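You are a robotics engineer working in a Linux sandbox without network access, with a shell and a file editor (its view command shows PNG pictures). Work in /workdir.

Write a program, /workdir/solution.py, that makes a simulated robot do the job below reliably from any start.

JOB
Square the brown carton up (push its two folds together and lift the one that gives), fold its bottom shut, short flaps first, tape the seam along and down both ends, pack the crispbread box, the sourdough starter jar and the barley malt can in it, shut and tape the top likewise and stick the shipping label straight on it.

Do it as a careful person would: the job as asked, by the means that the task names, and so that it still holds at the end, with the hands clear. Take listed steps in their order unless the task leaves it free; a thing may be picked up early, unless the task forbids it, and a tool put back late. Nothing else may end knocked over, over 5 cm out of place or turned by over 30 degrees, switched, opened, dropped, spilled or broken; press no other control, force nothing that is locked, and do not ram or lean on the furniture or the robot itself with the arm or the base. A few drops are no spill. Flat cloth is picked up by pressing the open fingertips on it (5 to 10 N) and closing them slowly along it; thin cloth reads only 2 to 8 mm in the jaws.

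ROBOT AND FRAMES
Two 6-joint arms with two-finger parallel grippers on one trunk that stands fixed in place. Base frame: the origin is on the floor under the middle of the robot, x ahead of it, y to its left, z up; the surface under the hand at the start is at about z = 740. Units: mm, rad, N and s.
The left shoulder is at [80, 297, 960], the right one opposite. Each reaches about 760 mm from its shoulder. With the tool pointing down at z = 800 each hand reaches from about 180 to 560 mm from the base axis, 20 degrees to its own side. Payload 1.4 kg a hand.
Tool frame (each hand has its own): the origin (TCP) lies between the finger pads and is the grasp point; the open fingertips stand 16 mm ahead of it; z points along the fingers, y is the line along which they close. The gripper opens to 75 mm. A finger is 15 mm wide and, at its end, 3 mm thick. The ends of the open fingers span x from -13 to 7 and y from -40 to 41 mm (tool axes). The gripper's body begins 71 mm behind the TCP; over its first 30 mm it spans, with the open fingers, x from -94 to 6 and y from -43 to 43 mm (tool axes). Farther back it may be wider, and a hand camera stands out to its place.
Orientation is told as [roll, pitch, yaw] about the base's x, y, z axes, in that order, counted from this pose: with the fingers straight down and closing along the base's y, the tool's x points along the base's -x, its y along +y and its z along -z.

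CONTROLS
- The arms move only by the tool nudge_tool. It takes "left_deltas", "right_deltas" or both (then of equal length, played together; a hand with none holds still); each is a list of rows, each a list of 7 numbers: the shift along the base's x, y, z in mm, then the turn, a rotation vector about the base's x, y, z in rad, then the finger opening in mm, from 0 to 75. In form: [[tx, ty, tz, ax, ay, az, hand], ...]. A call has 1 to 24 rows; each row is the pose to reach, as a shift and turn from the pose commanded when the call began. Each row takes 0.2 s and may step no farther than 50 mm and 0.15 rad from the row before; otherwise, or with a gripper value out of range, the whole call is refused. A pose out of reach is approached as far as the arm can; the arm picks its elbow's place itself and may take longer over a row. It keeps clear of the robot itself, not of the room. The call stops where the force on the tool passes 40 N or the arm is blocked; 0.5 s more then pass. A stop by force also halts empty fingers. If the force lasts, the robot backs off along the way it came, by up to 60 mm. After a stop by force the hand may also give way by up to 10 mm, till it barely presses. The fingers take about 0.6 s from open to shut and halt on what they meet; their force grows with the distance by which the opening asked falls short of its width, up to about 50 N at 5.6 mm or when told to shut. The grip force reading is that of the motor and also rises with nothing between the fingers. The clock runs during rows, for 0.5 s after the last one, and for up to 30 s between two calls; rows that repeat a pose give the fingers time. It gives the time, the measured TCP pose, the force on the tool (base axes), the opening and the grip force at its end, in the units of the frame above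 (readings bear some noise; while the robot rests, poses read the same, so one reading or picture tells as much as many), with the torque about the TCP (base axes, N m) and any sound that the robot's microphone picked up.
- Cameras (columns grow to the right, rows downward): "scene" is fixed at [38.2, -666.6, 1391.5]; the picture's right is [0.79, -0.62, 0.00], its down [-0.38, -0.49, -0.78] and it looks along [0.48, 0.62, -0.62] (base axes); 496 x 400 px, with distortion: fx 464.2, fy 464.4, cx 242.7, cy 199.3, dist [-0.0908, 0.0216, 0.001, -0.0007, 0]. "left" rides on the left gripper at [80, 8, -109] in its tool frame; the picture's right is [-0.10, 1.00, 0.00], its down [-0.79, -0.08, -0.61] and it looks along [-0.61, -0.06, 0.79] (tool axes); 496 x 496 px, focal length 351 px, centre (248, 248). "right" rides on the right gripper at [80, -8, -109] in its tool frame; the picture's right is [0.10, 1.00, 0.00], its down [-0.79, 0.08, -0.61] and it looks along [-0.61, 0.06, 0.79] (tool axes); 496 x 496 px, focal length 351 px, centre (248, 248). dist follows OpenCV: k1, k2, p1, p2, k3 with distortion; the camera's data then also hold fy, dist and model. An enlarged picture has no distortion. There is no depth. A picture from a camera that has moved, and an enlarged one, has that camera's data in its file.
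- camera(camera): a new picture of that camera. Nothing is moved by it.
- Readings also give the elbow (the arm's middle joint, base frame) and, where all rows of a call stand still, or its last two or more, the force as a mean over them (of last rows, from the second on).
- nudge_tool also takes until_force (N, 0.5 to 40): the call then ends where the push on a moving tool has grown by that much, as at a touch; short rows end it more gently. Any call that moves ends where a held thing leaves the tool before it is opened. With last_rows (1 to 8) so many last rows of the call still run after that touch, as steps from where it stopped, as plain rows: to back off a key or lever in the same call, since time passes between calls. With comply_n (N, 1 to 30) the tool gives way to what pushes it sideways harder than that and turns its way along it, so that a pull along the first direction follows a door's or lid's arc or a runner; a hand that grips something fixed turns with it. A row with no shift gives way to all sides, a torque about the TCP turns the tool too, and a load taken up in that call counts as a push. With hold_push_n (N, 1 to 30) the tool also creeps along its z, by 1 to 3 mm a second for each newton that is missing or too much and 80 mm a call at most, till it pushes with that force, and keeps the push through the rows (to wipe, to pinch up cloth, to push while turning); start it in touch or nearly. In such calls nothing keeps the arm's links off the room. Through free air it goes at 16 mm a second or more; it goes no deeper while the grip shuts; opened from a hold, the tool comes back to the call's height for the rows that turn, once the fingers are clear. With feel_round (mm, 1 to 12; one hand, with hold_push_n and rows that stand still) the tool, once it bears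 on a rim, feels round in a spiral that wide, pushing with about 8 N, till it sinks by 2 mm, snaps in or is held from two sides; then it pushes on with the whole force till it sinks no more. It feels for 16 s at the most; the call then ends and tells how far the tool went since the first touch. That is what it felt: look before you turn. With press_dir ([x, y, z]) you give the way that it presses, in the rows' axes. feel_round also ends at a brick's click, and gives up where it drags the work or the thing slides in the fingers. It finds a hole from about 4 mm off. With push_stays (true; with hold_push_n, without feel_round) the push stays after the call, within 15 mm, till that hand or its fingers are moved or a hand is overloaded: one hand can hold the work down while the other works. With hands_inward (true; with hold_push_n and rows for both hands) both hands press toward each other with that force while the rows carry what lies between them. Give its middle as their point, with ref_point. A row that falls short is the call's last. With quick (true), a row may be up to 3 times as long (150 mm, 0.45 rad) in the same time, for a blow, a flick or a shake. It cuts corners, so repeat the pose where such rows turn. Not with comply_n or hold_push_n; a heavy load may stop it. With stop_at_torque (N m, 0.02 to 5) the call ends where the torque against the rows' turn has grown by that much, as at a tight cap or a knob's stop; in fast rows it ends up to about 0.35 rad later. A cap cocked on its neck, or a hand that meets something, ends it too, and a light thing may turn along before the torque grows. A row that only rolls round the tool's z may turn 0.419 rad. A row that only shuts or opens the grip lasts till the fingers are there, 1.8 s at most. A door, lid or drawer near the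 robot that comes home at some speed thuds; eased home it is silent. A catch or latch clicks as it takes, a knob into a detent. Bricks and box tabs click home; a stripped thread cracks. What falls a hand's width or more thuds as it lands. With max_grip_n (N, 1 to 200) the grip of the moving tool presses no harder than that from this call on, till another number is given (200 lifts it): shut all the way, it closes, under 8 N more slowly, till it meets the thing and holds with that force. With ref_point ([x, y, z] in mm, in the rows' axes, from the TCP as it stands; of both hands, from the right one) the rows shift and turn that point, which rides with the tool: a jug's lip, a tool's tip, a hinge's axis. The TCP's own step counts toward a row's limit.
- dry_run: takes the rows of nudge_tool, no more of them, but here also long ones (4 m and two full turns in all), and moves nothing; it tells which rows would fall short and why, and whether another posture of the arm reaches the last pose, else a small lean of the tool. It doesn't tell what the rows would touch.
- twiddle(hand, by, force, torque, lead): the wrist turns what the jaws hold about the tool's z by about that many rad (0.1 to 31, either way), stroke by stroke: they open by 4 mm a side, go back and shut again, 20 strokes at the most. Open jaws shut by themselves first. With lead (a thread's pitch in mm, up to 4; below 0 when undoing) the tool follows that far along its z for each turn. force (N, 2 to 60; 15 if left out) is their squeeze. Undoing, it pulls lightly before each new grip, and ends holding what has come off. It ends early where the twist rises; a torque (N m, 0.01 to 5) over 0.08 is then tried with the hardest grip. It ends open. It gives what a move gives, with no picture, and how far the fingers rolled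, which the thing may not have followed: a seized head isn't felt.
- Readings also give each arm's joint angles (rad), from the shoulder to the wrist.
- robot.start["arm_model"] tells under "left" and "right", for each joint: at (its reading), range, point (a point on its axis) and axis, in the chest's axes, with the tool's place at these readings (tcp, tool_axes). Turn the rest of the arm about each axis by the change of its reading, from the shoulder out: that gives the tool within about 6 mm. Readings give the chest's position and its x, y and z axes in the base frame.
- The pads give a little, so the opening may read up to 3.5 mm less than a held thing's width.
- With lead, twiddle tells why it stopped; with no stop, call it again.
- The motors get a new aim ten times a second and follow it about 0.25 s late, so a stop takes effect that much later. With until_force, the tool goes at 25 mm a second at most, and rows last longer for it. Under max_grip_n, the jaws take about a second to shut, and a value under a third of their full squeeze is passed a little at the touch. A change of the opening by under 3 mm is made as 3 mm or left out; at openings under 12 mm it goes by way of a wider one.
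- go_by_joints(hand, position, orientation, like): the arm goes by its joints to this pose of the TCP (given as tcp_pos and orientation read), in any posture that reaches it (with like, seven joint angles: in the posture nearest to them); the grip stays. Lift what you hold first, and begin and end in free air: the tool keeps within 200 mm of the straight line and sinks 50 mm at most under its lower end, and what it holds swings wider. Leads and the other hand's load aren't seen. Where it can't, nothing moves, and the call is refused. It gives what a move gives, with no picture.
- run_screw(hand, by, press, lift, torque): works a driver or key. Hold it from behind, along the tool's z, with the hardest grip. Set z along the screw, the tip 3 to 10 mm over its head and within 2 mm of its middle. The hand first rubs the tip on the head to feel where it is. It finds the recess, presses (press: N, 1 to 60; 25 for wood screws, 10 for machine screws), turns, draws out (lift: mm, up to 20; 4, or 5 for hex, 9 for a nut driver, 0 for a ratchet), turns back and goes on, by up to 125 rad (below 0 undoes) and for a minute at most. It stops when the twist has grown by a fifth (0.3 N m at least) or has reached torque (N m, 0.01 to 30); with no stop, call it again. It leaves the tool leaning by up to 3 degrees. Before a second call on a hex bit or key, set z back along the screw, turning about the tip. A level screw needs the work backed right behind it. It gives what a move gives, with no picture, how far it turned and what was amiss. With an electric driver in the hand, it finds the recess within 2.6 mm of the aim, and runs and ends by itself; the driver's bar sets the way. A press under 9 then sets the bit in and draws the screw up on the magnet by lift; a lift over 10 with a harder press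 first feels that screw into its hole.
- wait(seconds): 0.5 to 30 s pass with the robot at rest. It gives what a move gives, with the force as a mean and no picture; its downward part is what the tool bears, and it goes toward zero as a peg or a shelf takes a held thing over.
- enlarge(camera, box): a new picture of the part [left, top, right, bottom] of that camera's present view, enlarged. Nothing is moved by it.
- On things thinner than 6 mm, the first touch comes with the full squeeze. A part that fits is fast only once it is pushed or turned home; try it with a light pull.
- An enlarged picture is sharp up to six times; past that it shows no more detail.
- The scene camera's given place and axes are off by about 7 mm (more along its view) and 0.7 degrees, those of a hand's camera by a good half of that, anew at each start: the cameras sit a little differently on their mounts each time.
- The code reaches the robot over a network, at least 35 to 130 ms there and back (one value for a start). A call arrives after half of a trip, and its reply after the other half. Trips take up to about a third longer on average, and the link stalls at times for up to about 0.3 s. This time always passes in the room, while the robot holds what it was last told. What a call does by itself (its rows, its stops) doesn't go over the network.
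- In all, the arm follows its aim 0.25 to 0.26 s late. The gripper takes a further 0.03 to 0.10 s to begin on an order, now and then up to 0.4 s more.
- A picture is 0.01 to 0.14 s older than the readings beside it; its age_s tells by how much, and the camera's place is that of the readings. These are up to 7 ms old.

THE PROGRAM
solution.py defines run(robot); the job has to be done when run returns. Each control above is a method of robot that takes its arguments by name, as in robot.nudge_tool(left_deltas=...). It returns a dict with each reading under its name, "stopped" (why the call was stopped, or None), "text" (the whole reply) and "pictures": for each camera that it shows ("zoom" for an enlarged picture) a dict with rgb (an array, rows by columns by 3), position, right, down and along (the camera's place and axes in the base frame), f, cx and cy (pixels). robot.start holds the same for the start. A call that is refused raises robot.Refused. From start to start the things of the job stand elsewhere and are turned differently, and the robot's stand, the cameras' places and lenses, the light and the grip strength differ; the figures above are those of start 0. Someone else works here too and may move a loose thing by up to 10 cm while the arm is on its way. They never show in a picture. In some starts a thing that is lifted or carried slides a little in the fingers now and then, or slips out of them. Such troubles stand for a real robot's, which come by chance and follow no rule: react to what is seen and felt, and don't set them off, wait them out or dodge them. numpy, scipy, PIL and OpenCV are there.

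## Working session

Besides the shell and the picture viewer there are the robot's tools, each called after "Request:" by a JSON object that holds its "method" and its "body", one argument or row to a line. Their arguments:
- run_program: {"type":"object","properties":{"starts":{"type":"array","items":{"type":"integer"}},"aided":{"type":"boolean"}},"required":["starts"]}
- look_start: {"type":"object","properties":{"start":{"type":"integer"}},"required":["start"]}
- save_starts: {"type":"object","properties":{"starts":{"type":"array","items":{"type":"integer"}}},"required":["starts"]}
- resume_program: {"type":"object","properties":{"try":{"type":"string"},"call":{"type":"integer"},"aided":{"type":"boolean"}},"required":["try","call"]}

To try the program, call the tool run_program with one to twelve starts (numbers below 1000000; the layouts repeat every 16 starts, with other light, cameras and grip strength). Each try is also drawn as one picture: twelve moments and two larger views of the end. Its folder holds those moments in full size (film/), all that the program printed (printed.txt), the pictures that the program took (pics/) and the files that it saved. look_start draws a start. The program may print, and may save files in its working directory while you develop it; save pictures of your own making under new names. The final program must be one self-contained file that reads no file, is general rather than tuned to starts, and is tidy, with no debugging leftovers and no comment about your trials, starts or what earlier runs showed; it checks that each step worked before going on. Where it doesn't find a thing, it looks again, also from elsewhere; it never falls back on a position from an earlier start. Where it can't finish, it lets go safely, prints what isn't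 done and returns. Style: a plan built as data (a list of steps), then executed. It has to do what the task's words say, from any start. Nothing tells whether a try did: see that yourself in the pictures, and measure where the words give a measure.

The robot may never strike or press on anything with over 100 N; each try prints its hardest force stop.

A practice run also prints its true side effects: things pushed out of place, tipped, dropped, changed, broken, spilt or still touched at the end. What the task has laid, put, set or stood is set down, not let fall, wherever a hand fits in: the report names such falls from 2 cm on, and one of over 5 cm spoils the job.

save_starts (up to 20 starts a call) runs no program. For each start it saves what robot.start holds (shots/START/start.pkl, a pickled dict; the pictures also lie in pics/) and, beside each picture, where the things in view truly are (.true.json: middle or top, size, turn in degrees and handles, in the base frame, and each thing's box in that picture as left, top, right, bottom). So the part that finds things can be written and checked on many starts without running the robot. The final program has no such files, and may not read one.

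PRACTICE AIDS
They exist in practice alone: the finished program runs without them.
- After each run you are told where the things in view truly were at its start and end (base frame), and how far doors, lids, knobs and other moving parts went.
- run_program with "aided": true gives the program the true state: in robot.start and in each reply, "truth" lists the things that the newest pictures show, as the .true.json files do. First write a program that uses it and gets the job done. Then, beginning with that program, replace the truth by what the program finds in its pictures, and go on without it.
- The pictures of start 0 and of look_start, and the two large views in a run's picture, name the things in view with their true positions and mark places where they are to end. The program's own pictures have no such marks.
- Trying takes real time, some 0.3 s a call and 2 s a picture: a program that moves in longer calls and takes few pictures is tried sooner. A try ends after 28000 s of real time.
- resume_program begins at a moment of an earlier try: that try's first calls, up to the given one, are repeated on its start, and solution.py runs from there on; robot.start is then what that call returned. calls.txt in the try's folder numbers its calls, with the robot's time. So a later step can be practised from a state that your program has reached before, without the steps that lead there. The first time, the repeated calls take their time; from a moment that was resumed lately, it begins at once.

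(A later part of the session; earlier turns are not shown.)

```bash
cd /workdir && for d in runs/10[1-5]_start*; do echo "$d: $(grep -m1 'goods sourdough' $d/log.txt | cut -c1-100) | $(grep 'goods barley' $d/log.txt | head -1 | cut -c1-70) | $(grep 'goods crisp' $d/log.txt | head -1 | cut -c1-70)"; done; sed -n 184,256p runs/105_start18/log.txt | cut -c1-200
```

```text
runs/101_start16:     goods sourdough starter jar [76.9 41.3 35.0] [496.0, 111.0, 783.0] y-167.0 t0 |     goods barley malt can [51.9 -19.7 34.0] [507.0, 46.0, 782.0] y3.0  |     goods crispbread box [-2.5 -1.1 29.0] [451.0, 33.0, 777.0] y-58.0 
runs/101_start17:     goods sourdough starter jar [78.3 41.6 35.0] [496.0, 113.0, 783.0] y157.0 t0 |     goods barley malt can [51.4 -20.5 34.0] [507.0, 46.0, 782.0] y-27. |     goods crispbread box [-9.0 1.8 29.0] [444.0, 33.0, 777.0] y-59.0 t
runs/102_start23:  |  | 
runs/102_start43:     goods sourdough starter jar [74.3 42.9 35.0] [494.0, 109.0, 783.0] y47.0 t0 |     goods barley malt can [50.4 -20.9 34.0] [507.0, 41.0, 782.0] y-3.0 |     goods crispbread box [-5.6 4.2 29.0] [446.0, 34.0, 777.0] y120.0 t
runs/102_start44:     goods sourdough starter jar [72.7 40.4 35.0] [495.0, 105.0, 783.0] y-24.0 t0 |     goods barley malt can [46.4 -21.0 34.0] [506.0, 36.0, 782.0] y-86. |     goods crispbread box [-3.0 -1.9 29.0] [454.0, 26.0, 777.0] y-58.0 
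runs/102_start45:  |  | 
runs/103_start23:  |  | 
runs/104_start24:     goods sourdough starter jar [73.5 39.9 35.0] [498.0, 107.0, 783.0] y-113.0 t0 |     goods barley malt can [50.0 -20.9 34.0] [511.0, 40.0, 782.0] y-13. |     goods crispbread box [-5.9 1.0 29.0] [452.0, 29.0, 777.0] y-59.0 t
runs/104_start25:     goods sourdough starter jar [77.2 40.0 35.0] [494.0, 111.0, 783.0] y31.0 t0 |     goods barley malt can [49.9 -21.0 34.0] [504.0, 45.0, 782.0] y-79. |     goods crispbread box [-4.5 -0.2 29.0] [447.0, 33.0, 777.0] y-58.0 
runs/104_start39:     goods sourdough starter jar [74.4 39.3 35.0] [494.0, 105.0, 783.0] y48.0 t0 |     goods barley malt can [52.8 -23.8 34.0] [510.0, 37.0, 782.0] y93.0 |     goods crispbread box [-1.4 0.6 29.0] [451.0, 29.0, 777.0] y-57.0 t
runs/104_start61:     goods sourdough starter jar [76.4 40.4 35.0] [497.0, 109.0, 783.0] y31.0 t0 |     goods barley malt can [50.7 -21.5 34.0] [509.0, 41.0, 782.0] y17.0 |     goods crispbread box [-5.4 3.9 29.0] [448.0, 32.0, 777.0] y121.0 t
runs/105_start18:     goods sourdough starter jar [78.3 41.6 35.0] [498.0, 113.0, 783.0] y103.0 t0 |     goods barley malt can [49.5 -21.7 34.0] [509.0, 41.0, 782.0] y15.0 |     goods crispbread box [-4.0 2.2 29.0] [451.0, 33.0, 777.0] y-58.0 t
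runs/105_start19:     goods sourdough starter jar [73.7 42.1 35.0] [494.0, 109.0, 783.0] y-41.0 t0 |     goods barley malt can [48.9 -22.6 34.0] [508.0, 38.0, 782.0] y13.0 |     goods crispbread box [-8.1 1.2 30.0] [447.0, 28.0, 778.0] y-58.0 t
runs/105_start20:     goods sourdough starter jar [78.3 41.6 35.0] [496.0, 113.0, 783.0] y-128.0 t0 |     goods barley malt can [52.2 -21.1 34.0] [508.0, 45.0, 782.0] y168. |     goods crispbread box [-8.4 2.6 29.0] [444.0, 33.0, 777.0] y121.0 t
runs/105_start22:  |  | 
runs/105_start31:     goods sourdough starter jar [74.4 42.9 35.0] [492.0, 112.0, 783.0] y18.0 t0 |     goods barley malt can [50.0 -20.9 34.0] [506.0, 43.0, 782.0] y48.0 |     goods crispbread box [-7.2 6.5 29.0] [443.0, 36.0, 777.0] y124.0 t
runs/105_start42:     goods sourdough starter jar [72.3 41.8 35.0] [492.0, 107.0, 783.0] y133.0 t0 |     goods barley malt can [48.1 -20.8 34.0] [505.0, 40.0, 782.0] y-90. |     goods crispbread box [-4.9 -0.1 29.0] [449.0, 30.0, 777.0] y122.0 
runs/105_start46:     goods sourdough starter jar [78.2 28.6 40.0] [501.0, 107.0, 788.0] y-30.0 t8 |     goods barley malt can [53.3 -23.1 38.0] [511.0, 48.0, 786.0] y130. |     goods crispbread box [-7.6 0.5 29.0] [447.0, 35.0, 777.0] y123.0 t
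runs/105_start59:     goods sourdough starter jar [73.5 39.9 35.0] [496.0, 107.0, 783.0] y48.0 t0 |     goods barley malt can [52.0 -23.3 34.0] [512.0, 40.0, 782.0] y-30. |     goods crispbread box [-7.1 2.9 29.0] [448.0, 31.0, 777.0] y122.0 t
== step 12 after call 279 clock 492.3 real 909 pack the jar
[280]  l tip=[405.3 78.2 956.3] e=[-0.3 1.4 0.1] eR=[0.0 -0.3 -0.3] F=[3.1 -1.9 0.9] gap=0.0
[280]  r tip=[428.1 -117.3 938.7] e=[-0.8 -1.7 1.0] eR=[-0.5 -0.3 -0.3] F=[4.1 0.2 0.2] gap=0.0
[284] see carton [431.8 -0.2 792.5] yaw 2.7 fold 88 flaps [[90, 90, 90, 90], [0, 0, 0, 0]] | err [-1.7 -0.6 0.5] 0.4deg fold 87 bb=90 fb=90 lb=93 rb=93 m=0.76 moved 1
[286]  l tip=[387.9 134.3 811.0] e=[-1.9 3.9 -1.3] eR=[0.4 0.2 0.3] F=[3.2 -2.6 -3.4] gap=0.0
[286]  r tip=[511.6 -61.3 814.4] e=[1.4 1.0 1.9] eR=[0.1 -0.4 -0.0] F=[-8.5 -1.1 0.4] gap=0.0
[291] see carton [453.2 35.1 792.5] yaw 32.0 fold 88 flaps [[90, 90, 90, 90], [0, 0, 0, 0]] | err [-0.3 -1.2 0.5] 0.1deg fold 87 bb=90 fb=90 lb=92 rb=91 m=0.90 moved 3
[295] see sourdough starter jar [293.6 -331.0 776.0] yaw 60.0 | err [0.6 -1.0 0.0] yaw 128.0 tilt 0 m=0.53 moved 1
[296]  r tip=[298.7 -318.8 784.3] e=[-1.3 0.9 -1.9] eR=[0.5 0.3 -0.1] F=[-0.6 -1.0 2.6] gap=74.5
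[297]  r tip=[299.4 -320.4 784.6] e=[-0.6 -0.5 -1.4] eR=[-0.5 0.2 -0.0] F=[1.9 -4.3 -3.3] gap=74.5
[298]  r tip=[296.7 -319.1 784.0] e=[-3.2 0.8 -2.0] eR=[-0.5 0.6 0.1] F=[1.6 -2.5 -0.3] gap=53.4
[299]  r tip=[295.8 -318.6 785.0] e=[-4.1 1.2 -2.0] eR=[-0.4 0.7 -0.1] F=[0.8 -1.4 -1.9] gap=53.4
[300]  r tip=[302.1 -321.6 817.0] e=[2.0 -1.6 1.0] eR=[-1.0 -0.3 -0.0] F=[-1.1 0.7 -4.5] gap=53.4
[303] see carton [453.4 34.8 792.5] yaw 31.9 fold 88 flaps [[90, 90, 90, 90], [0, 0, 0, 0]] | err [-0.1 -1.5 0.5] 0.0deg fold 87 bb=90 fb=90 lb=92? rb=91 m=0.93 moved 0
   held sourdough starter jar [501.9 72.8 979.6] yaw 32.0 | err [-1.1 -0.2 -2.4] yaw 99.0 tilt 15 my tilt 14
[304]  r tip=[516.5 81.9 843.5] e=[-2.8 0.1 1.7] eR=[-0.1 0.7 0.2] F=[-0.4 0.9 0.5] gap=53.4
[305]  r tip=[514.6 88.3 789.5] e=[-2.0 -3.3 -2.2] eR=[-0.8 0.7 -0.3] F=[0.0 -0.2 4.9] gap=53.4
[306]  r tip=[514.3 88.6 786.6] e=[-2.3 -3.0 -5.1] eR=[-0.7 0.9 -0.4] F=[-1.2 -0.9 1.8] gap=62.4
[307]  r tip=[514.2 88.6 786.4] e=[-2.4 -3.0 -5.3] eR=[-0.7 0.9 -0.4] F=[-1.6 -2.2 2.0] gap=62.4
[308]  r tip=[517.6 92.6 855.0] e=[0.7 0.7 2.9] eR=[0.5 -0.6 -0.5] F=[0.2 -0.2 -3.0] gap=62.4
[311]  r tip=[510.2 74.0 991.9] e=[0.1 -1.9 1.9] eR=[-0.2 0.2 -0.2] F=[6.8 4.7 0.6] gap=0.0
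   least room step 12 0.10 r J4
== step 13 after call 311 clock 561.5 real 994 pack the can
[312]  l tip=[270.8 277.8 983.6] e=[-3.7 3.1 -1.7] eR=[0.2 0.5 0.7] F=[2.2 -0.8 0.0] gap=74.9
[315] see barley malt can [314.0 -439.9 775.0] yaw -60.0 | err [0.0 -2.9 0.0] yaw -77.0 tilt 0 m=0.83 moved 0
[316]  r tip=[320.0 -448.8 782.6] e=[-0.0 1.4 -0.4] eR=[0.5 0.2 0.4] F=[-3.7 2.4 1.3] gap=74.9
[317]  r tip=[322.0 -450.0 783.2] e=[1.9 0.3 0.2] eR=[0.3 -0.1 0.3] F=[-2.8 2.3 2.2] gap=51.5
[318]  r tip=[324.1 -450.3 786.0] e=[3.9 0.0 2.0] eR=[0.2 -0.8 0.4] F=[1.1 1.2 -5.5] gap=51.5
[319]  r tip=[324.4 -450.6 815.9] e=[4.1 -0.4 2.7] eR=[0.1 -1.2 0.5] F=[0.1 -1.0 -4.3] gap=51.5
[323] see carton [453.3 34.6 792.5] yaw 31.9 fold 87 flaps [[90, 90, 90, 90], [0, 0, 0, 0]] | err [-0.2 -1.6 0.5] 0.1deg fold 87 bb=90 fb=90 lb=92? rb=90 m=0.93 moved 0
    goods sourdough starter jar [78.3 41.6 35.0] [498.0, 113.0, 783.0] y103.0 t0
   held barley malt can [515.1 50.5 975.4] yaw 32.3 | err [0.1 -0.5 -0.6] yaw 15.0 tilt 14 my tilt 14
[324]  r tip=[531.5 57.2 843.8] e=[-3.8 -0.3 2.6] eR=[0.2 0.4 0.1] F=[0.3 0.6 0.7] gap=51.5
[325]  r tip=[518.1 48.5 789.0] e=[-4.0 -5.2 -1.9] eR=[-1.0 0.9 -0.5] F=[-0.7 -1.2 5.7] gap=51.5
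[326]  r tip=[518.8 50.3 789.4] e=[-3.4 -3.4 -1.5] eR=[-0.7 0.6 -0.4] F=[-1.1 -1.5 3.1] gap=60.5
[327]  r tip=[518.9 50.4 789.3] e=[-3.3 -3.3 -1.6] eR=[-0.7 0.6 -0.4] F=[-0.8 -1.7 2.6] gap=60.5
[328]  r tip=[524.5 54.3 852.2] e=[2.1 0.4 0.9] eR=[0.3 -0.6 -0.4] F=[0.0 0.7 -2.7] gap=60.5
[329]  r tip=[525.5 49.3 990.8] e=[-0.6 -2.3 1.6] eR=[-0.3 0.4 -0.1] F=[6.2 4.7 2.4] gap=60.5
== step 14 after call 329 clock 597.2 real 1041 pack the crispbread
[333] see crispbread box [320.0 339.8 773.0] yaw 9.4 | err [-1.0 -1.2 0.0] yaw 9.0 tilt 0 m=0.89 moved 1
[334]  l tip=[320.8 341.8 770.6] e=[-3.5 1.3 0.3] eR=[0.1 0.4 0.3] F=[-0.1 0.1 2.5] gap=74.9
[335]  l tip=[326.7 342.8 770.2] e=[2.3 2.2 -0.1] eR=[0.1 -0.2 0.2] F=[-4.1 -0.5 1.9] gap=74.9
[336]  l tip=[323.5 340.7 769.4] e=[-0.9 0.2 -1.0] eR=[0.0 -0.1 -0.1] F=[4.4 0.8 -1.5] gap=74.9
[337]  l tip=[323.6 340.4 769.5] e=[-0.8 -0.2 -0.9] eR=[0.3 -0.1 -0.3] F=[4.5 1.4 -0.6] gap=47.2
[338]  l tip=[323.1 340.1 769.5] e=[-1.3 -0.5 -1.8] eR=[0.2 0.1 -0.2] F=[0.6 1.6 -1.8] gap=47.2
[339]  l tip=[326.7 340.7 791.7] e=[2.2 0.1 -0.7] eR=[0.3 -0.2 -0.2] F=[0.9 0.1 -5.2] gap=47.2
[340]  l tip=[352.2 330.8 791.5] e=[-1.3 1.7 0.0] eR=[0.3 0.1 -0.3] F=[-4.7 0.1 -0.3] gap=47.2
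[341]  l tip=[349.6 330.7 769.2] e=[-3.9 1.6 -0.2] eR=[0.2 0.4 -0.6] F=[-1.5 0.6 7.1] gap=47.2
[342]  l tip=[349.0 330.8 766.0] e=[-4.4 1.7 -3.5] eR=[0.2 0.6 -0.5] F=[0.4 0.0 1.2] gap=74.9
[343]  l tip=[349.2 330.9 765.9] e=[-4.2 1.8 -3.6] eR=[0.2 0.6 -0.5] F=[0.7 0.4 1.0] gap=74.9
[344]  l tip=[349.8 330.7 824.1] e=[1.0 2.0 -0.2] eR=[0.4 -0.7 -0.5] F=[-0.5 -0.3 -2.1] gap=74.9
[346] see crispbread box [346.5 329.5 773.0] yaw 5.3 | err [-0.5 -1.5 0.0] yaw 5.0 tilt 0 m=0.88 moved 4
[349] see crispbread box [346.7 329.7 773.0] yaw 5.0 | err [-0.3 -1.3 0.0] yaw 5.0 tilt 0 m=0.90 moved 0
[350]  l tip=[317.9 328.1 774.1] e=[-3.1 0.7 -1.3] eR=[-0.1 0.5 -0.2] F=[0.2 -0.7 3.1] gap=74.9
[351]  l tip=[325.6 327.8 777.3] e=[4.4 0.4 1.8] eR=[0.0 -0.4 0.0] F=[-2.4 0.7 0.9] gap=74.9
[352]  l tip=[315.9 326.9 772.4] e=[-5.0 -0.5 -3.0] eR=[0.0 0.6 0.2] F=[0.3 1.0 2.2] gap=74.9
[353]  l tip=[315.7 327.1 772.3] e=[-5.2 -0.3 -3.1] eR=[0.0 0.6 0.2] F=[0.9 0.4 1.8] gap=47.2
[354]  l tip=[315.8 327.0 773.0] e=[-5.2 -0.5 -3.4] eR=[0.0 0.5 0.2] F=[1.8 0.9 -4.0] gap=47.2
[355]  l tip=[322.5 327.7 806.8] e=[1.3 0.2 1.3] eR=[0.1 -0.5 0.2] F=[-0.5 0.8 -4.3] gap=47.2
[359] see carton [455.3 31.9 792.5] yaw 32.4 fold 88 flaps [[90, 90, 90, 90], [0, 0, 0, 0]] | err [-0.2 -1.4 0.5] 0.4deg fold 87 bb=90 fb=90 lb=92 rb=90? m=0.88 moved 3
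    goods sourdough starter jar [78.0 43.0 35.0] [499.0, 111.0, 783.0] y104.0 t0
    goods barley malt can [49.5 -21.7 34.0] [509.0, 41.0, 782.0] y15.0 t0
   held crispbread box [432.8 31.7 984.0] yaw -58.5 | err [0.8 -1.3 -0.0] yaw -58.0 tilt 14 my tilt 14
[360]  l tip=[421.1 51.2 829.7] e=[-2.3 2.6 -0.5] eR=[0.3 0.5 0.1] F=[0.6 0.4 1.0] gap=47.2
[361]  l tip=[433.9 59.1 789.4] e=[-1.4 3.1 9.1] eR=[0.4 -0.0 -0.2] F=[-2.5 -0.3 10.2] gap=47.2
[362]  l tip=[433.8 59.1 789.3] e=[-1.4 3.0 9.0] eR=[0.5 0.0 -0.2] F=[-4.5 1.0 9.1] gap=56.2
[363]  l tip=[433.9 59.1 789.4] e=[-1.3 3.0 9.1] eR=[0.5 0.0 -0.2] F=[-4.5 1.5 8.7] gap=56.2
[364]  l tip=[439.5 55.4 841.5] e=[4.0 -0.5 1.1] eR=[-0.2 -0.7 -0.1] F=[-0.5 -0.1 -3.0] gap=56.2
[365]  l tip=[420.4 54.9 975.6] e=[0.5 0.5 0.5] eR=[0.3 -0.3 -0.2] F=[4.3 -3.4 1.6] gap=56.2
== step 15 after call 365 clock 654.1 real 1123 fold the top flaps
[366]  r tip=[271.1 -274.1 984.0] e=[-3.3 0.4 -1.3] eR=[0.4 0.3 -0.1] F=[2.4 1.1 0.5] gap=62.0
[370] see carton [455.1 31.6 792.5] yaw 32.3 fold 88 flaps [[90, 90, 90, 90], [0, 0, 0, 0]] | err [-0.4 -1.7 0.5] 0.3deg fold 87 bb=90 fb=90? lb=92 rb=90? m=0.87 moved 0
    goods crispbread box [-4.0 2.2 29.0] [451.0, 33.0, 777.0] y-58.0 t0
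```

```bash
cd /workdir && sed -n 170,260p dev/tail.py; cat dev/exp.py
```

```text
                print('edge', bench.edge, 'ends', f1(bench.ends))
                for th in bench.things.values(): print('  ', truth_line(th), 'm=%.2f' % th.match)
        return step._replace(action=action)
    try: left = carry_out(bench, [wrapped(k, s) for k, s in enumerate(plan[:stop])], (Trouble, robot.Refused, ValueError))
    except Exception: print('Error', traceback.format_exc()[-900:]); left = ['crash']
    mark(min(stop, len(plan)) if not left else 99, 'END' + (' FAILED' if left else ''))
    return bench
_recover = recover
def recover(bench):
    print(f'== recover after call {Dev.n}'); _recover(bench); print('   recovered; held', {h: t.name for h, t in bench.held.items()}, 'packed', bench.packed)
_check_tape = check_tape
def tape_log(bench):
    carton = bench.carton
    strip = [(along, 1) for along in range(-100, 101, 20)] + [(LONG / 2 + CARD, -drop) for drop in (15, 25, 35)]
    for name, acr in (('on', (-12, -6, 6, 12)), ('off', (-55, -48, 48, 55))):
        spots = carton.lid()(np.array([[(along, across, height) for across in acr] for along, height in strip]))
        for v in bench.sights: print('   tape', name, v.camera, (100 * np.nan_to_num(bench.eyes.shade([v], spots, 'orange')).mean(1)).astype(int))
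def check_tape(bench):
    try: _check_tape(bench)
    except Trouble as e:
        print('TROUBLE (ignored)', e)
    tape_log(bench)
PLAN = [s._replace(action=check_tape) if s.action is _check_tape else s for s in PLAN]
def goods(b):
    T = true_carton(); F = b.carton.moved(T[0]).floor() if T else b.carton.floor()
    for g in GOODS:
        t = Dev.truth.get(g.name)
        if t and g.name in b.packed: print('    goods', g.name, f1(F.inv()(vec(*t['centre']))), true_of(g.name))
def tell(b):
    sheet(sum([draw(b.carton, [b.eyes.hand_view(h)], b.arms.errors) for h in HANDS], []) + draw(b.carton, [b.eyes.scene_view(b.carton.pose.p, 400)], b.arms.errors), f'see{Dev.n:03d}.jpg', scale=0.8)
    goods(b); box()
TELL = Step('tell', tell); SPLIT = Step('split', lambda b: setattr(Dev, 'split', True)); UNSPLIT = Step('unsplit', lambda b: setattr(Dev, 'split', False))
def go_on(robot, run, k, steps): return dev_plan(robot, resume=(run, k), plan=[TELL] * 50 + list(steps), first=50)
def snap(b, cam, point, width, name):
    """an enlarged picture round a point"""
    a = b.arms
    if cam == 'scene': v = b.eyes.scene_view(point, width)
    else:
        v = b.eyes.hand_view(cam)
        if width:
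            uv, d = v.pixels(v.eye(a.errors), point); s = min(496, v.focal * width / float(d)); c = np.clip(uv - s / 2, 0, 496 - s)
            v = View(a, cam, a.call('enlarge', camera=cam, box=[int(k) for k in (*c, *(c + s))])['pictures']['zoom'], b.eyes.whites)
    cv2.imwrite(f'snap{Dev.n:03d}_{name}.png', (v.rgb - 4).clip(0, 255).astype(np.uint8)[:, :, ::-1]); return v
def lab(tag=''):
    t = Dev.truth['shipping label']; print(f'[{Dev.n}] {tag} label', {k: v for k, v in t.items() if k not in ('name', 'box')}, 'shipping label' in Dev.seen, 'feeder', true_of('label feeder'), Dev.arms.heard); Dev.arms.heard = ''
TRIES = 3
_tumble = tumble
def traced(bench, **kw):
    Dev.trace = kw['end_up'] == BOTTOM
    try: _tumble(bench, **kw)
    finally: Dev.trace = False
PLAN = [s._replace(action=traced) if s.action is _tumble else s for s in PLAN]
def run(robot):
    dev_plan(robot)
```

View /workdir/runs/106_start108/film.png

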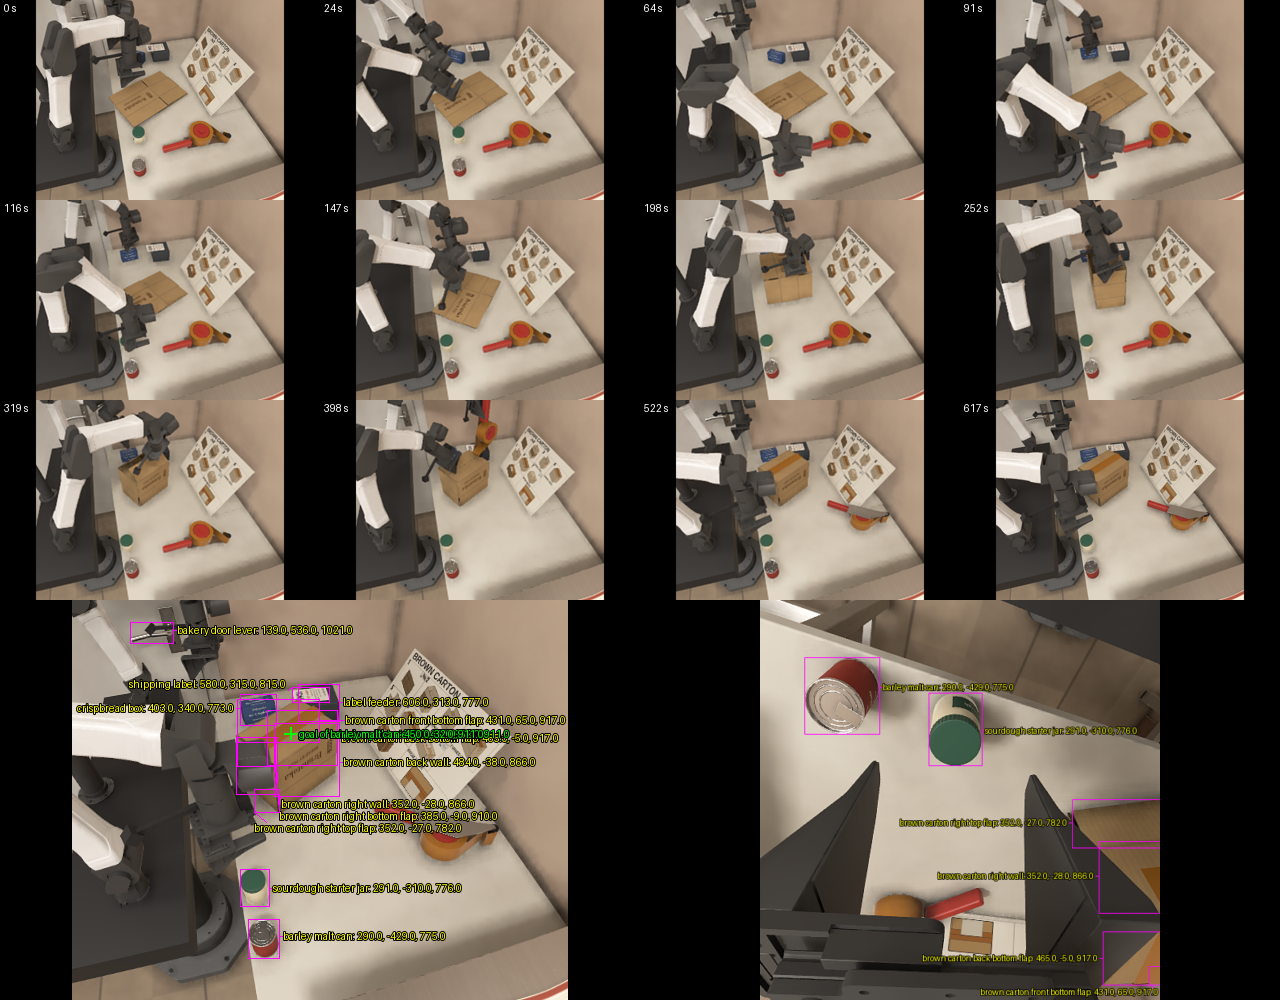

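```bash
cd /workdir && cat src/80_tape.py; sed -n 262,310p runs/106_start108/calls.txt | tr '\n' ';'
```

```text
# ---------------------------------------------------------------- the tape gun

GUN_GRIP = {'right': Pose((-115, HANDLE_Y, 3), tool_axes(vec(sin(35), 0, -cos(35)), -X)),
            'left': Pose((-50, HANDLE_Y, 0), tool_axes(vec(sin(10), 0, cos(10)), X))}
HANDOVER = placed(vec(420, -140, 1110), turn(Y, 45) @ turn(X, 90), vec(-75, HANDLE_Y, 0))


def hand_over(bench, giver):
    """The other hand takes the gun by its handle from the opposite side."""
    arms, taker = bench.arms, OTHER[giver]
    bench.go({giver: HANDOVER * bench.held[giver].pose.inv()}, pace=25)
    bench.go({taker: Way(backed_off(HANDOVER * GUN_GRIP[taker], 70), 60)})
    gun = bench.look_in_hand(giver, HANDS)
    crowding = 68 - abs(gun.pose.inv().p[0] - GUN_GRIP[taker].p[0])
    shift = np.clip(crowding, 0, 3 if taker == 'left' else 22) * SIDE[taker] * X
    grip = arms.pose(giver) * gun.pose * GUN_GRIP[taker].shifted(shift)
    arms.run({taker: Way(backed_off(grip, 35), pace=15)}, {taker: Way(grip, pace=10, rest=1)})
    arms.settle(taker)
    arms.grip([taker], 0, GUN.width)
    taken = bench.grips(taker, GUN)
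    if taken:
        bench.hold(taker, gun, arms.pose(taker).inv() * arms.pose(giver) * gun.pose)
        bench.release(giver)
        arms.run({hand: Way(arms.aim(hand)) for hand in HANDS})
    arms.grip(bench.free, 60)
    arms.run({hand: Way(backed_off(arms.aim(hand), 70), pace=15) for hand in bench.free})
    if not taken:
        raise Trouble('the fingers have missed the tape gun')


def pick_gun(bench):
    bench.go({'left': HOME['left']})
    take(bench, 'right', bench.things[GUN.name], GUN_GRIP['right'], 60)
    bench.lift('right', 75)
    bench.look_in_hand('right', ['right'])


def put_gun_back(bench):
    def astray(leeway):
        shift, angle = bench.things[GUN.name].pose.gap_to(home)
        return max(shift, 100 * angle) > leeway

    if 'left' in bench.held:
        hand_over(bench, 'left')
        bench.go({'left': HOME['left']})
    home = bench.homes[GUN.name]
    for leeway in (25, 32):
        if not bench.held and astray(leeway):
            pick_gun(bench)
        if bench.held:
            bench.go({'right': home.shifted(45 * Z) * bench.held['right'].pose.inv()}, pace=25)
            bench.arms.run({'right': Way(home.shifted(22 * Z) * bench.look_in_hand('right', ['right']).pose.inv(), pace=8)})
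            set_down(bench, 'right', home, 60)
            bench.look(bench.things[GUN.name], ['right'])
    if astray(42):
        raise Trouble('the tape gun is not back in its place')


def fetch_gun(bench):
    """The right hand picks the gun up and gives it to the left one, once the carton stands ready."""
    if 'right' in bench.held or not at_site(bench):
        put_gun_back(bench)
        bring_round(bench)
    if not bench.held:
        pick_gun(bench)
        hand_over(bench, 'right')


# The roller's middle is that far from the lid's middle when it is on an end wall, and that high when it is on the lid.
ON_END, ON_LID, TAIL = LONG / 2 + CARD + 12, 12.0, 46.0
GUN_TILT = ((-100, -20, 60, 100, ON_END, ON_END + 45), (-84, -96, -115, -127, -135, -122))


class Stroke:
    """Runs the gun's roller up the far end, along the seam and down the near end, in the lid's axes.

    The arm gives so much that a hard-pressed roller would shoot round the edges, so it eases off there.
    """

    def __init__(self, bench):
        self.arms, self.lid, self.gun = bench.arms, bench.carton.lid(), bench.held['left'].pose
        self.torn = False

    def way(self, along, height, forward=0.0, downward=0.0, pace=8):
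        R = self.lid.R @ turn(Y, -np.interp(along, *GUN_TILT)) @ turn(X, -90)
        return Way(placed(self.lid((along, 0, height)), R, ROLLER) * self.gun.inv(), None,
                   self.lid.R @ vec(forward, 0, -downward), self.gun(ROLLER), pace)

    def roll(self, *stations):
        """Takes the roller through the stations and tells how far along and how high it then is."""
        self.arms.run(*[{'left': self.way(*station)} for station in stations])
        return self.lid.inv()((self.arms.pose('left') * self.gun)(ROLLER))[::2]

    def begin(self):
        along, _ = self.roll((-ON_END - 14, -TAIL, 0, 0, 15), (-ON_END - 3, -TAIL, 0, 0, 4), (-ON_END, -TAIL, 5.5))
        if abs(along + ON_END) > 20:
            raise Trouble('the roller does not find the far end')
        self.lid = self.lid * Pose((along + ON_END) * X)
        self.roll((-ON_END, -10, 5.5), (-ON_END - 2, -8), (-ON_END - 2, 8), (12 - ON_END, ON_LID + 9), (-101, ON_LID + 4, 0, 0, 4))
        if 'rip' not in self.arms.heard:
            raise Trouble('the tape does not take on the far end')
        if self.roll((-101, ON_LID, 0, 7), (-85, ON_LID, 0.8, 7))[0] < -105:
            raise Trouble('the roller does not come onto the lid')
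        self.along_lid(-60, -28)

    def along_lid(self, *stations):
        along, height = self.roll(*[(along, ON_LID, 0.8, 7) for along in stations])
        if abs(along - stations[-1]) > 25 or abs(height - ON_LID) > 20:
            raise Trouble('the roller does not run along the lid')

    def finish(self):
        self.roll((103, ON_LID, 0.8, 5.5))
        for beyond in range(3, 25, 3):
            along, height = self.roll((ON_END + beyond, -14, 0, 0, 4))
            if along > ON_END:
                break
        else:
            raise Trouble('the roller does not come over the near edge')
        self.roll((ON_END + 4, min(height, -17), 0, 0, 4), (ON_END, min(height, -17), -5.5), (ON_END, -TAIL, -5.5))
        self.torn = 'snap' in self.arms.heard
        self.roll((ON_END + 15, -TAIL), (ON_END + 40, 0, 0, 0, 15), (ON_END + 45, 75, 0, 0, 15))


def straddling(carton, height, gap, force=0.0, pace=5):
    """The Way that has the right hand's open fingertips on both long flaps."""
    lid = carton.lid()
    return {'right': Way(placed(lid((66, 0, height + 2)), down(lid.yaw + 180, 40)), gap, -force * Z, pace=pace)}


def pinning(carton, height, force=0.0, pace=10):
    """The Way that has the right hand's closed fingertips on the lid, beside the tape."""
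    lid = carton.lid()
    return {'right': Way(placed(lid((-5, 58, height + 2)), down(lid.yaw + 158, 20, 40)), 0, -force * Z, pace=pace)}


def tape(bench):
    """The right hand keeps the flaps shut, and later the carton still, while the left one lays the tape."""
    arms = bench.arms
    approach(bench, lambda carton: [{**straddling(carton, 75, 66), 'left': Stroke(bench).way(-ON_END - 25, 50)}])
    bench.look_in_hand('left', ['right'])
    carton, stroke = bench.carton, Stroke(bench)
    arms.run(*[straddling(carton, *station) for station in ((42, 66, 0, 12), (25, 62, 8), (8, 54, 14), (0, 50, 22))])
    if arms.tip('right')[2] > carton.lid().p[2] + 12:
        raise Trouble('the flaps do not shut')
    bench.put(carton.with_flaps(range(4), 90))
    arms.heard = ''
    stroke.begin()
    arms.run(straddling(carton, 0, 50), straddling(carton, 40, 50, pace=15))
    bench.go({'right': Way(HOME['right'], 0)})
    stroke.along_lid(20, 60, 92)
    bench.go(pinning(carton, 40))
    arms.run(pinning(carton, 6), pinning(carton, 0, 18, 4))
    stroke.finish()
    arms.run(pinning(carton, 0), pinning(carton, 40))
    bench.go({'right': HOME['right']})
    if stroke.torn:
        raise Trouble('the tape has torn on the way')


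def check_tape(bench):
    """The flaps stay shut, and tape shows along the seam and down the near end, wherever these are in view."""
    carton = bench.inspect()

    def shades(view, strip):
        spots = [[(along, across, height) for across in (-12, -6, 6, 12)] for along, height in strip]
        return bench.eyes.shade([view], carton.lid()(spots), 'orange').mean(1)

    seam = np.fmax.reduce([shades(view, [(along, 1) for along in range(-90, 91, 10)]) for view in bench.sights])
    end = shades(bench.sights[-1], [(LONG / 2 + CARD, -drop) for drop in (15, 25, 35)])
    if carton.upper_flaps.min() < 80 or np.sum(seam < 0.5) > 2 or np.all(end < 0.4):
        raise Trouble('the seam is not taped from end to end')
262 444.8 s nudge_tool;263 446.4 s nudge_tool;264 450.2 s nudge_tool;265 453.7 s nudge_tool;266 459.6 s nudge_tool;267 459.8 s camera;268 459.9 s camera;269 460.0 s enlarge;270 462.8 s nudge_tool;271 464.5 s nudge_tool;272 465.3 s nudge_tool;273 466.1 s nudge_tool;274 466.9 s nudge_tool;275 468.3 s nudge_tool;276 470.0 s nudge_tool;277 475.6 s nudge_tool;278 477.9 s nudge_tool;279 482.8 s nudge_tool;280 483.8 s nudge_tool;281 485.2 s nudge_tool;282 486.2 s nudge_tool;283 488.3 s nudge_tool;284 489.2 s go_by_joints;285 490.0 s go_by_joints;286 495.6 s nudge_tool;287 497.5 s nudge_tool;288 497.6 s camera;289 497.7 s camera;290 497.8 s enlarge;291 502.8 s nudge_tool;292 502.9 s camera;293 503.0 s camera;294 503.1 s enlarge;295 509.3 s nudge_tool;296 509.4 s camera;297 509.5 s camera;298 509.6 s enlarge;299 517.7 s nudge_tool;300 517.9 s camera;301 518.0 s camera;302 518.1 s enlarge;303 522.3 s nudge_tool;304 523.7 s nudge_tool;305 524.7 s nudge_tool;306 526.1 s nudge_tool;307 529.9 s nudge_tool;308 530.2 s camera;309 530.4 s camera;310 530.5 s enlarge;
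```

```bash
cd /workdir && dev/pics 106_start108 267 268 269 288 289 290 300 301 302 c=3 s=400
```

```text
(no output)
```

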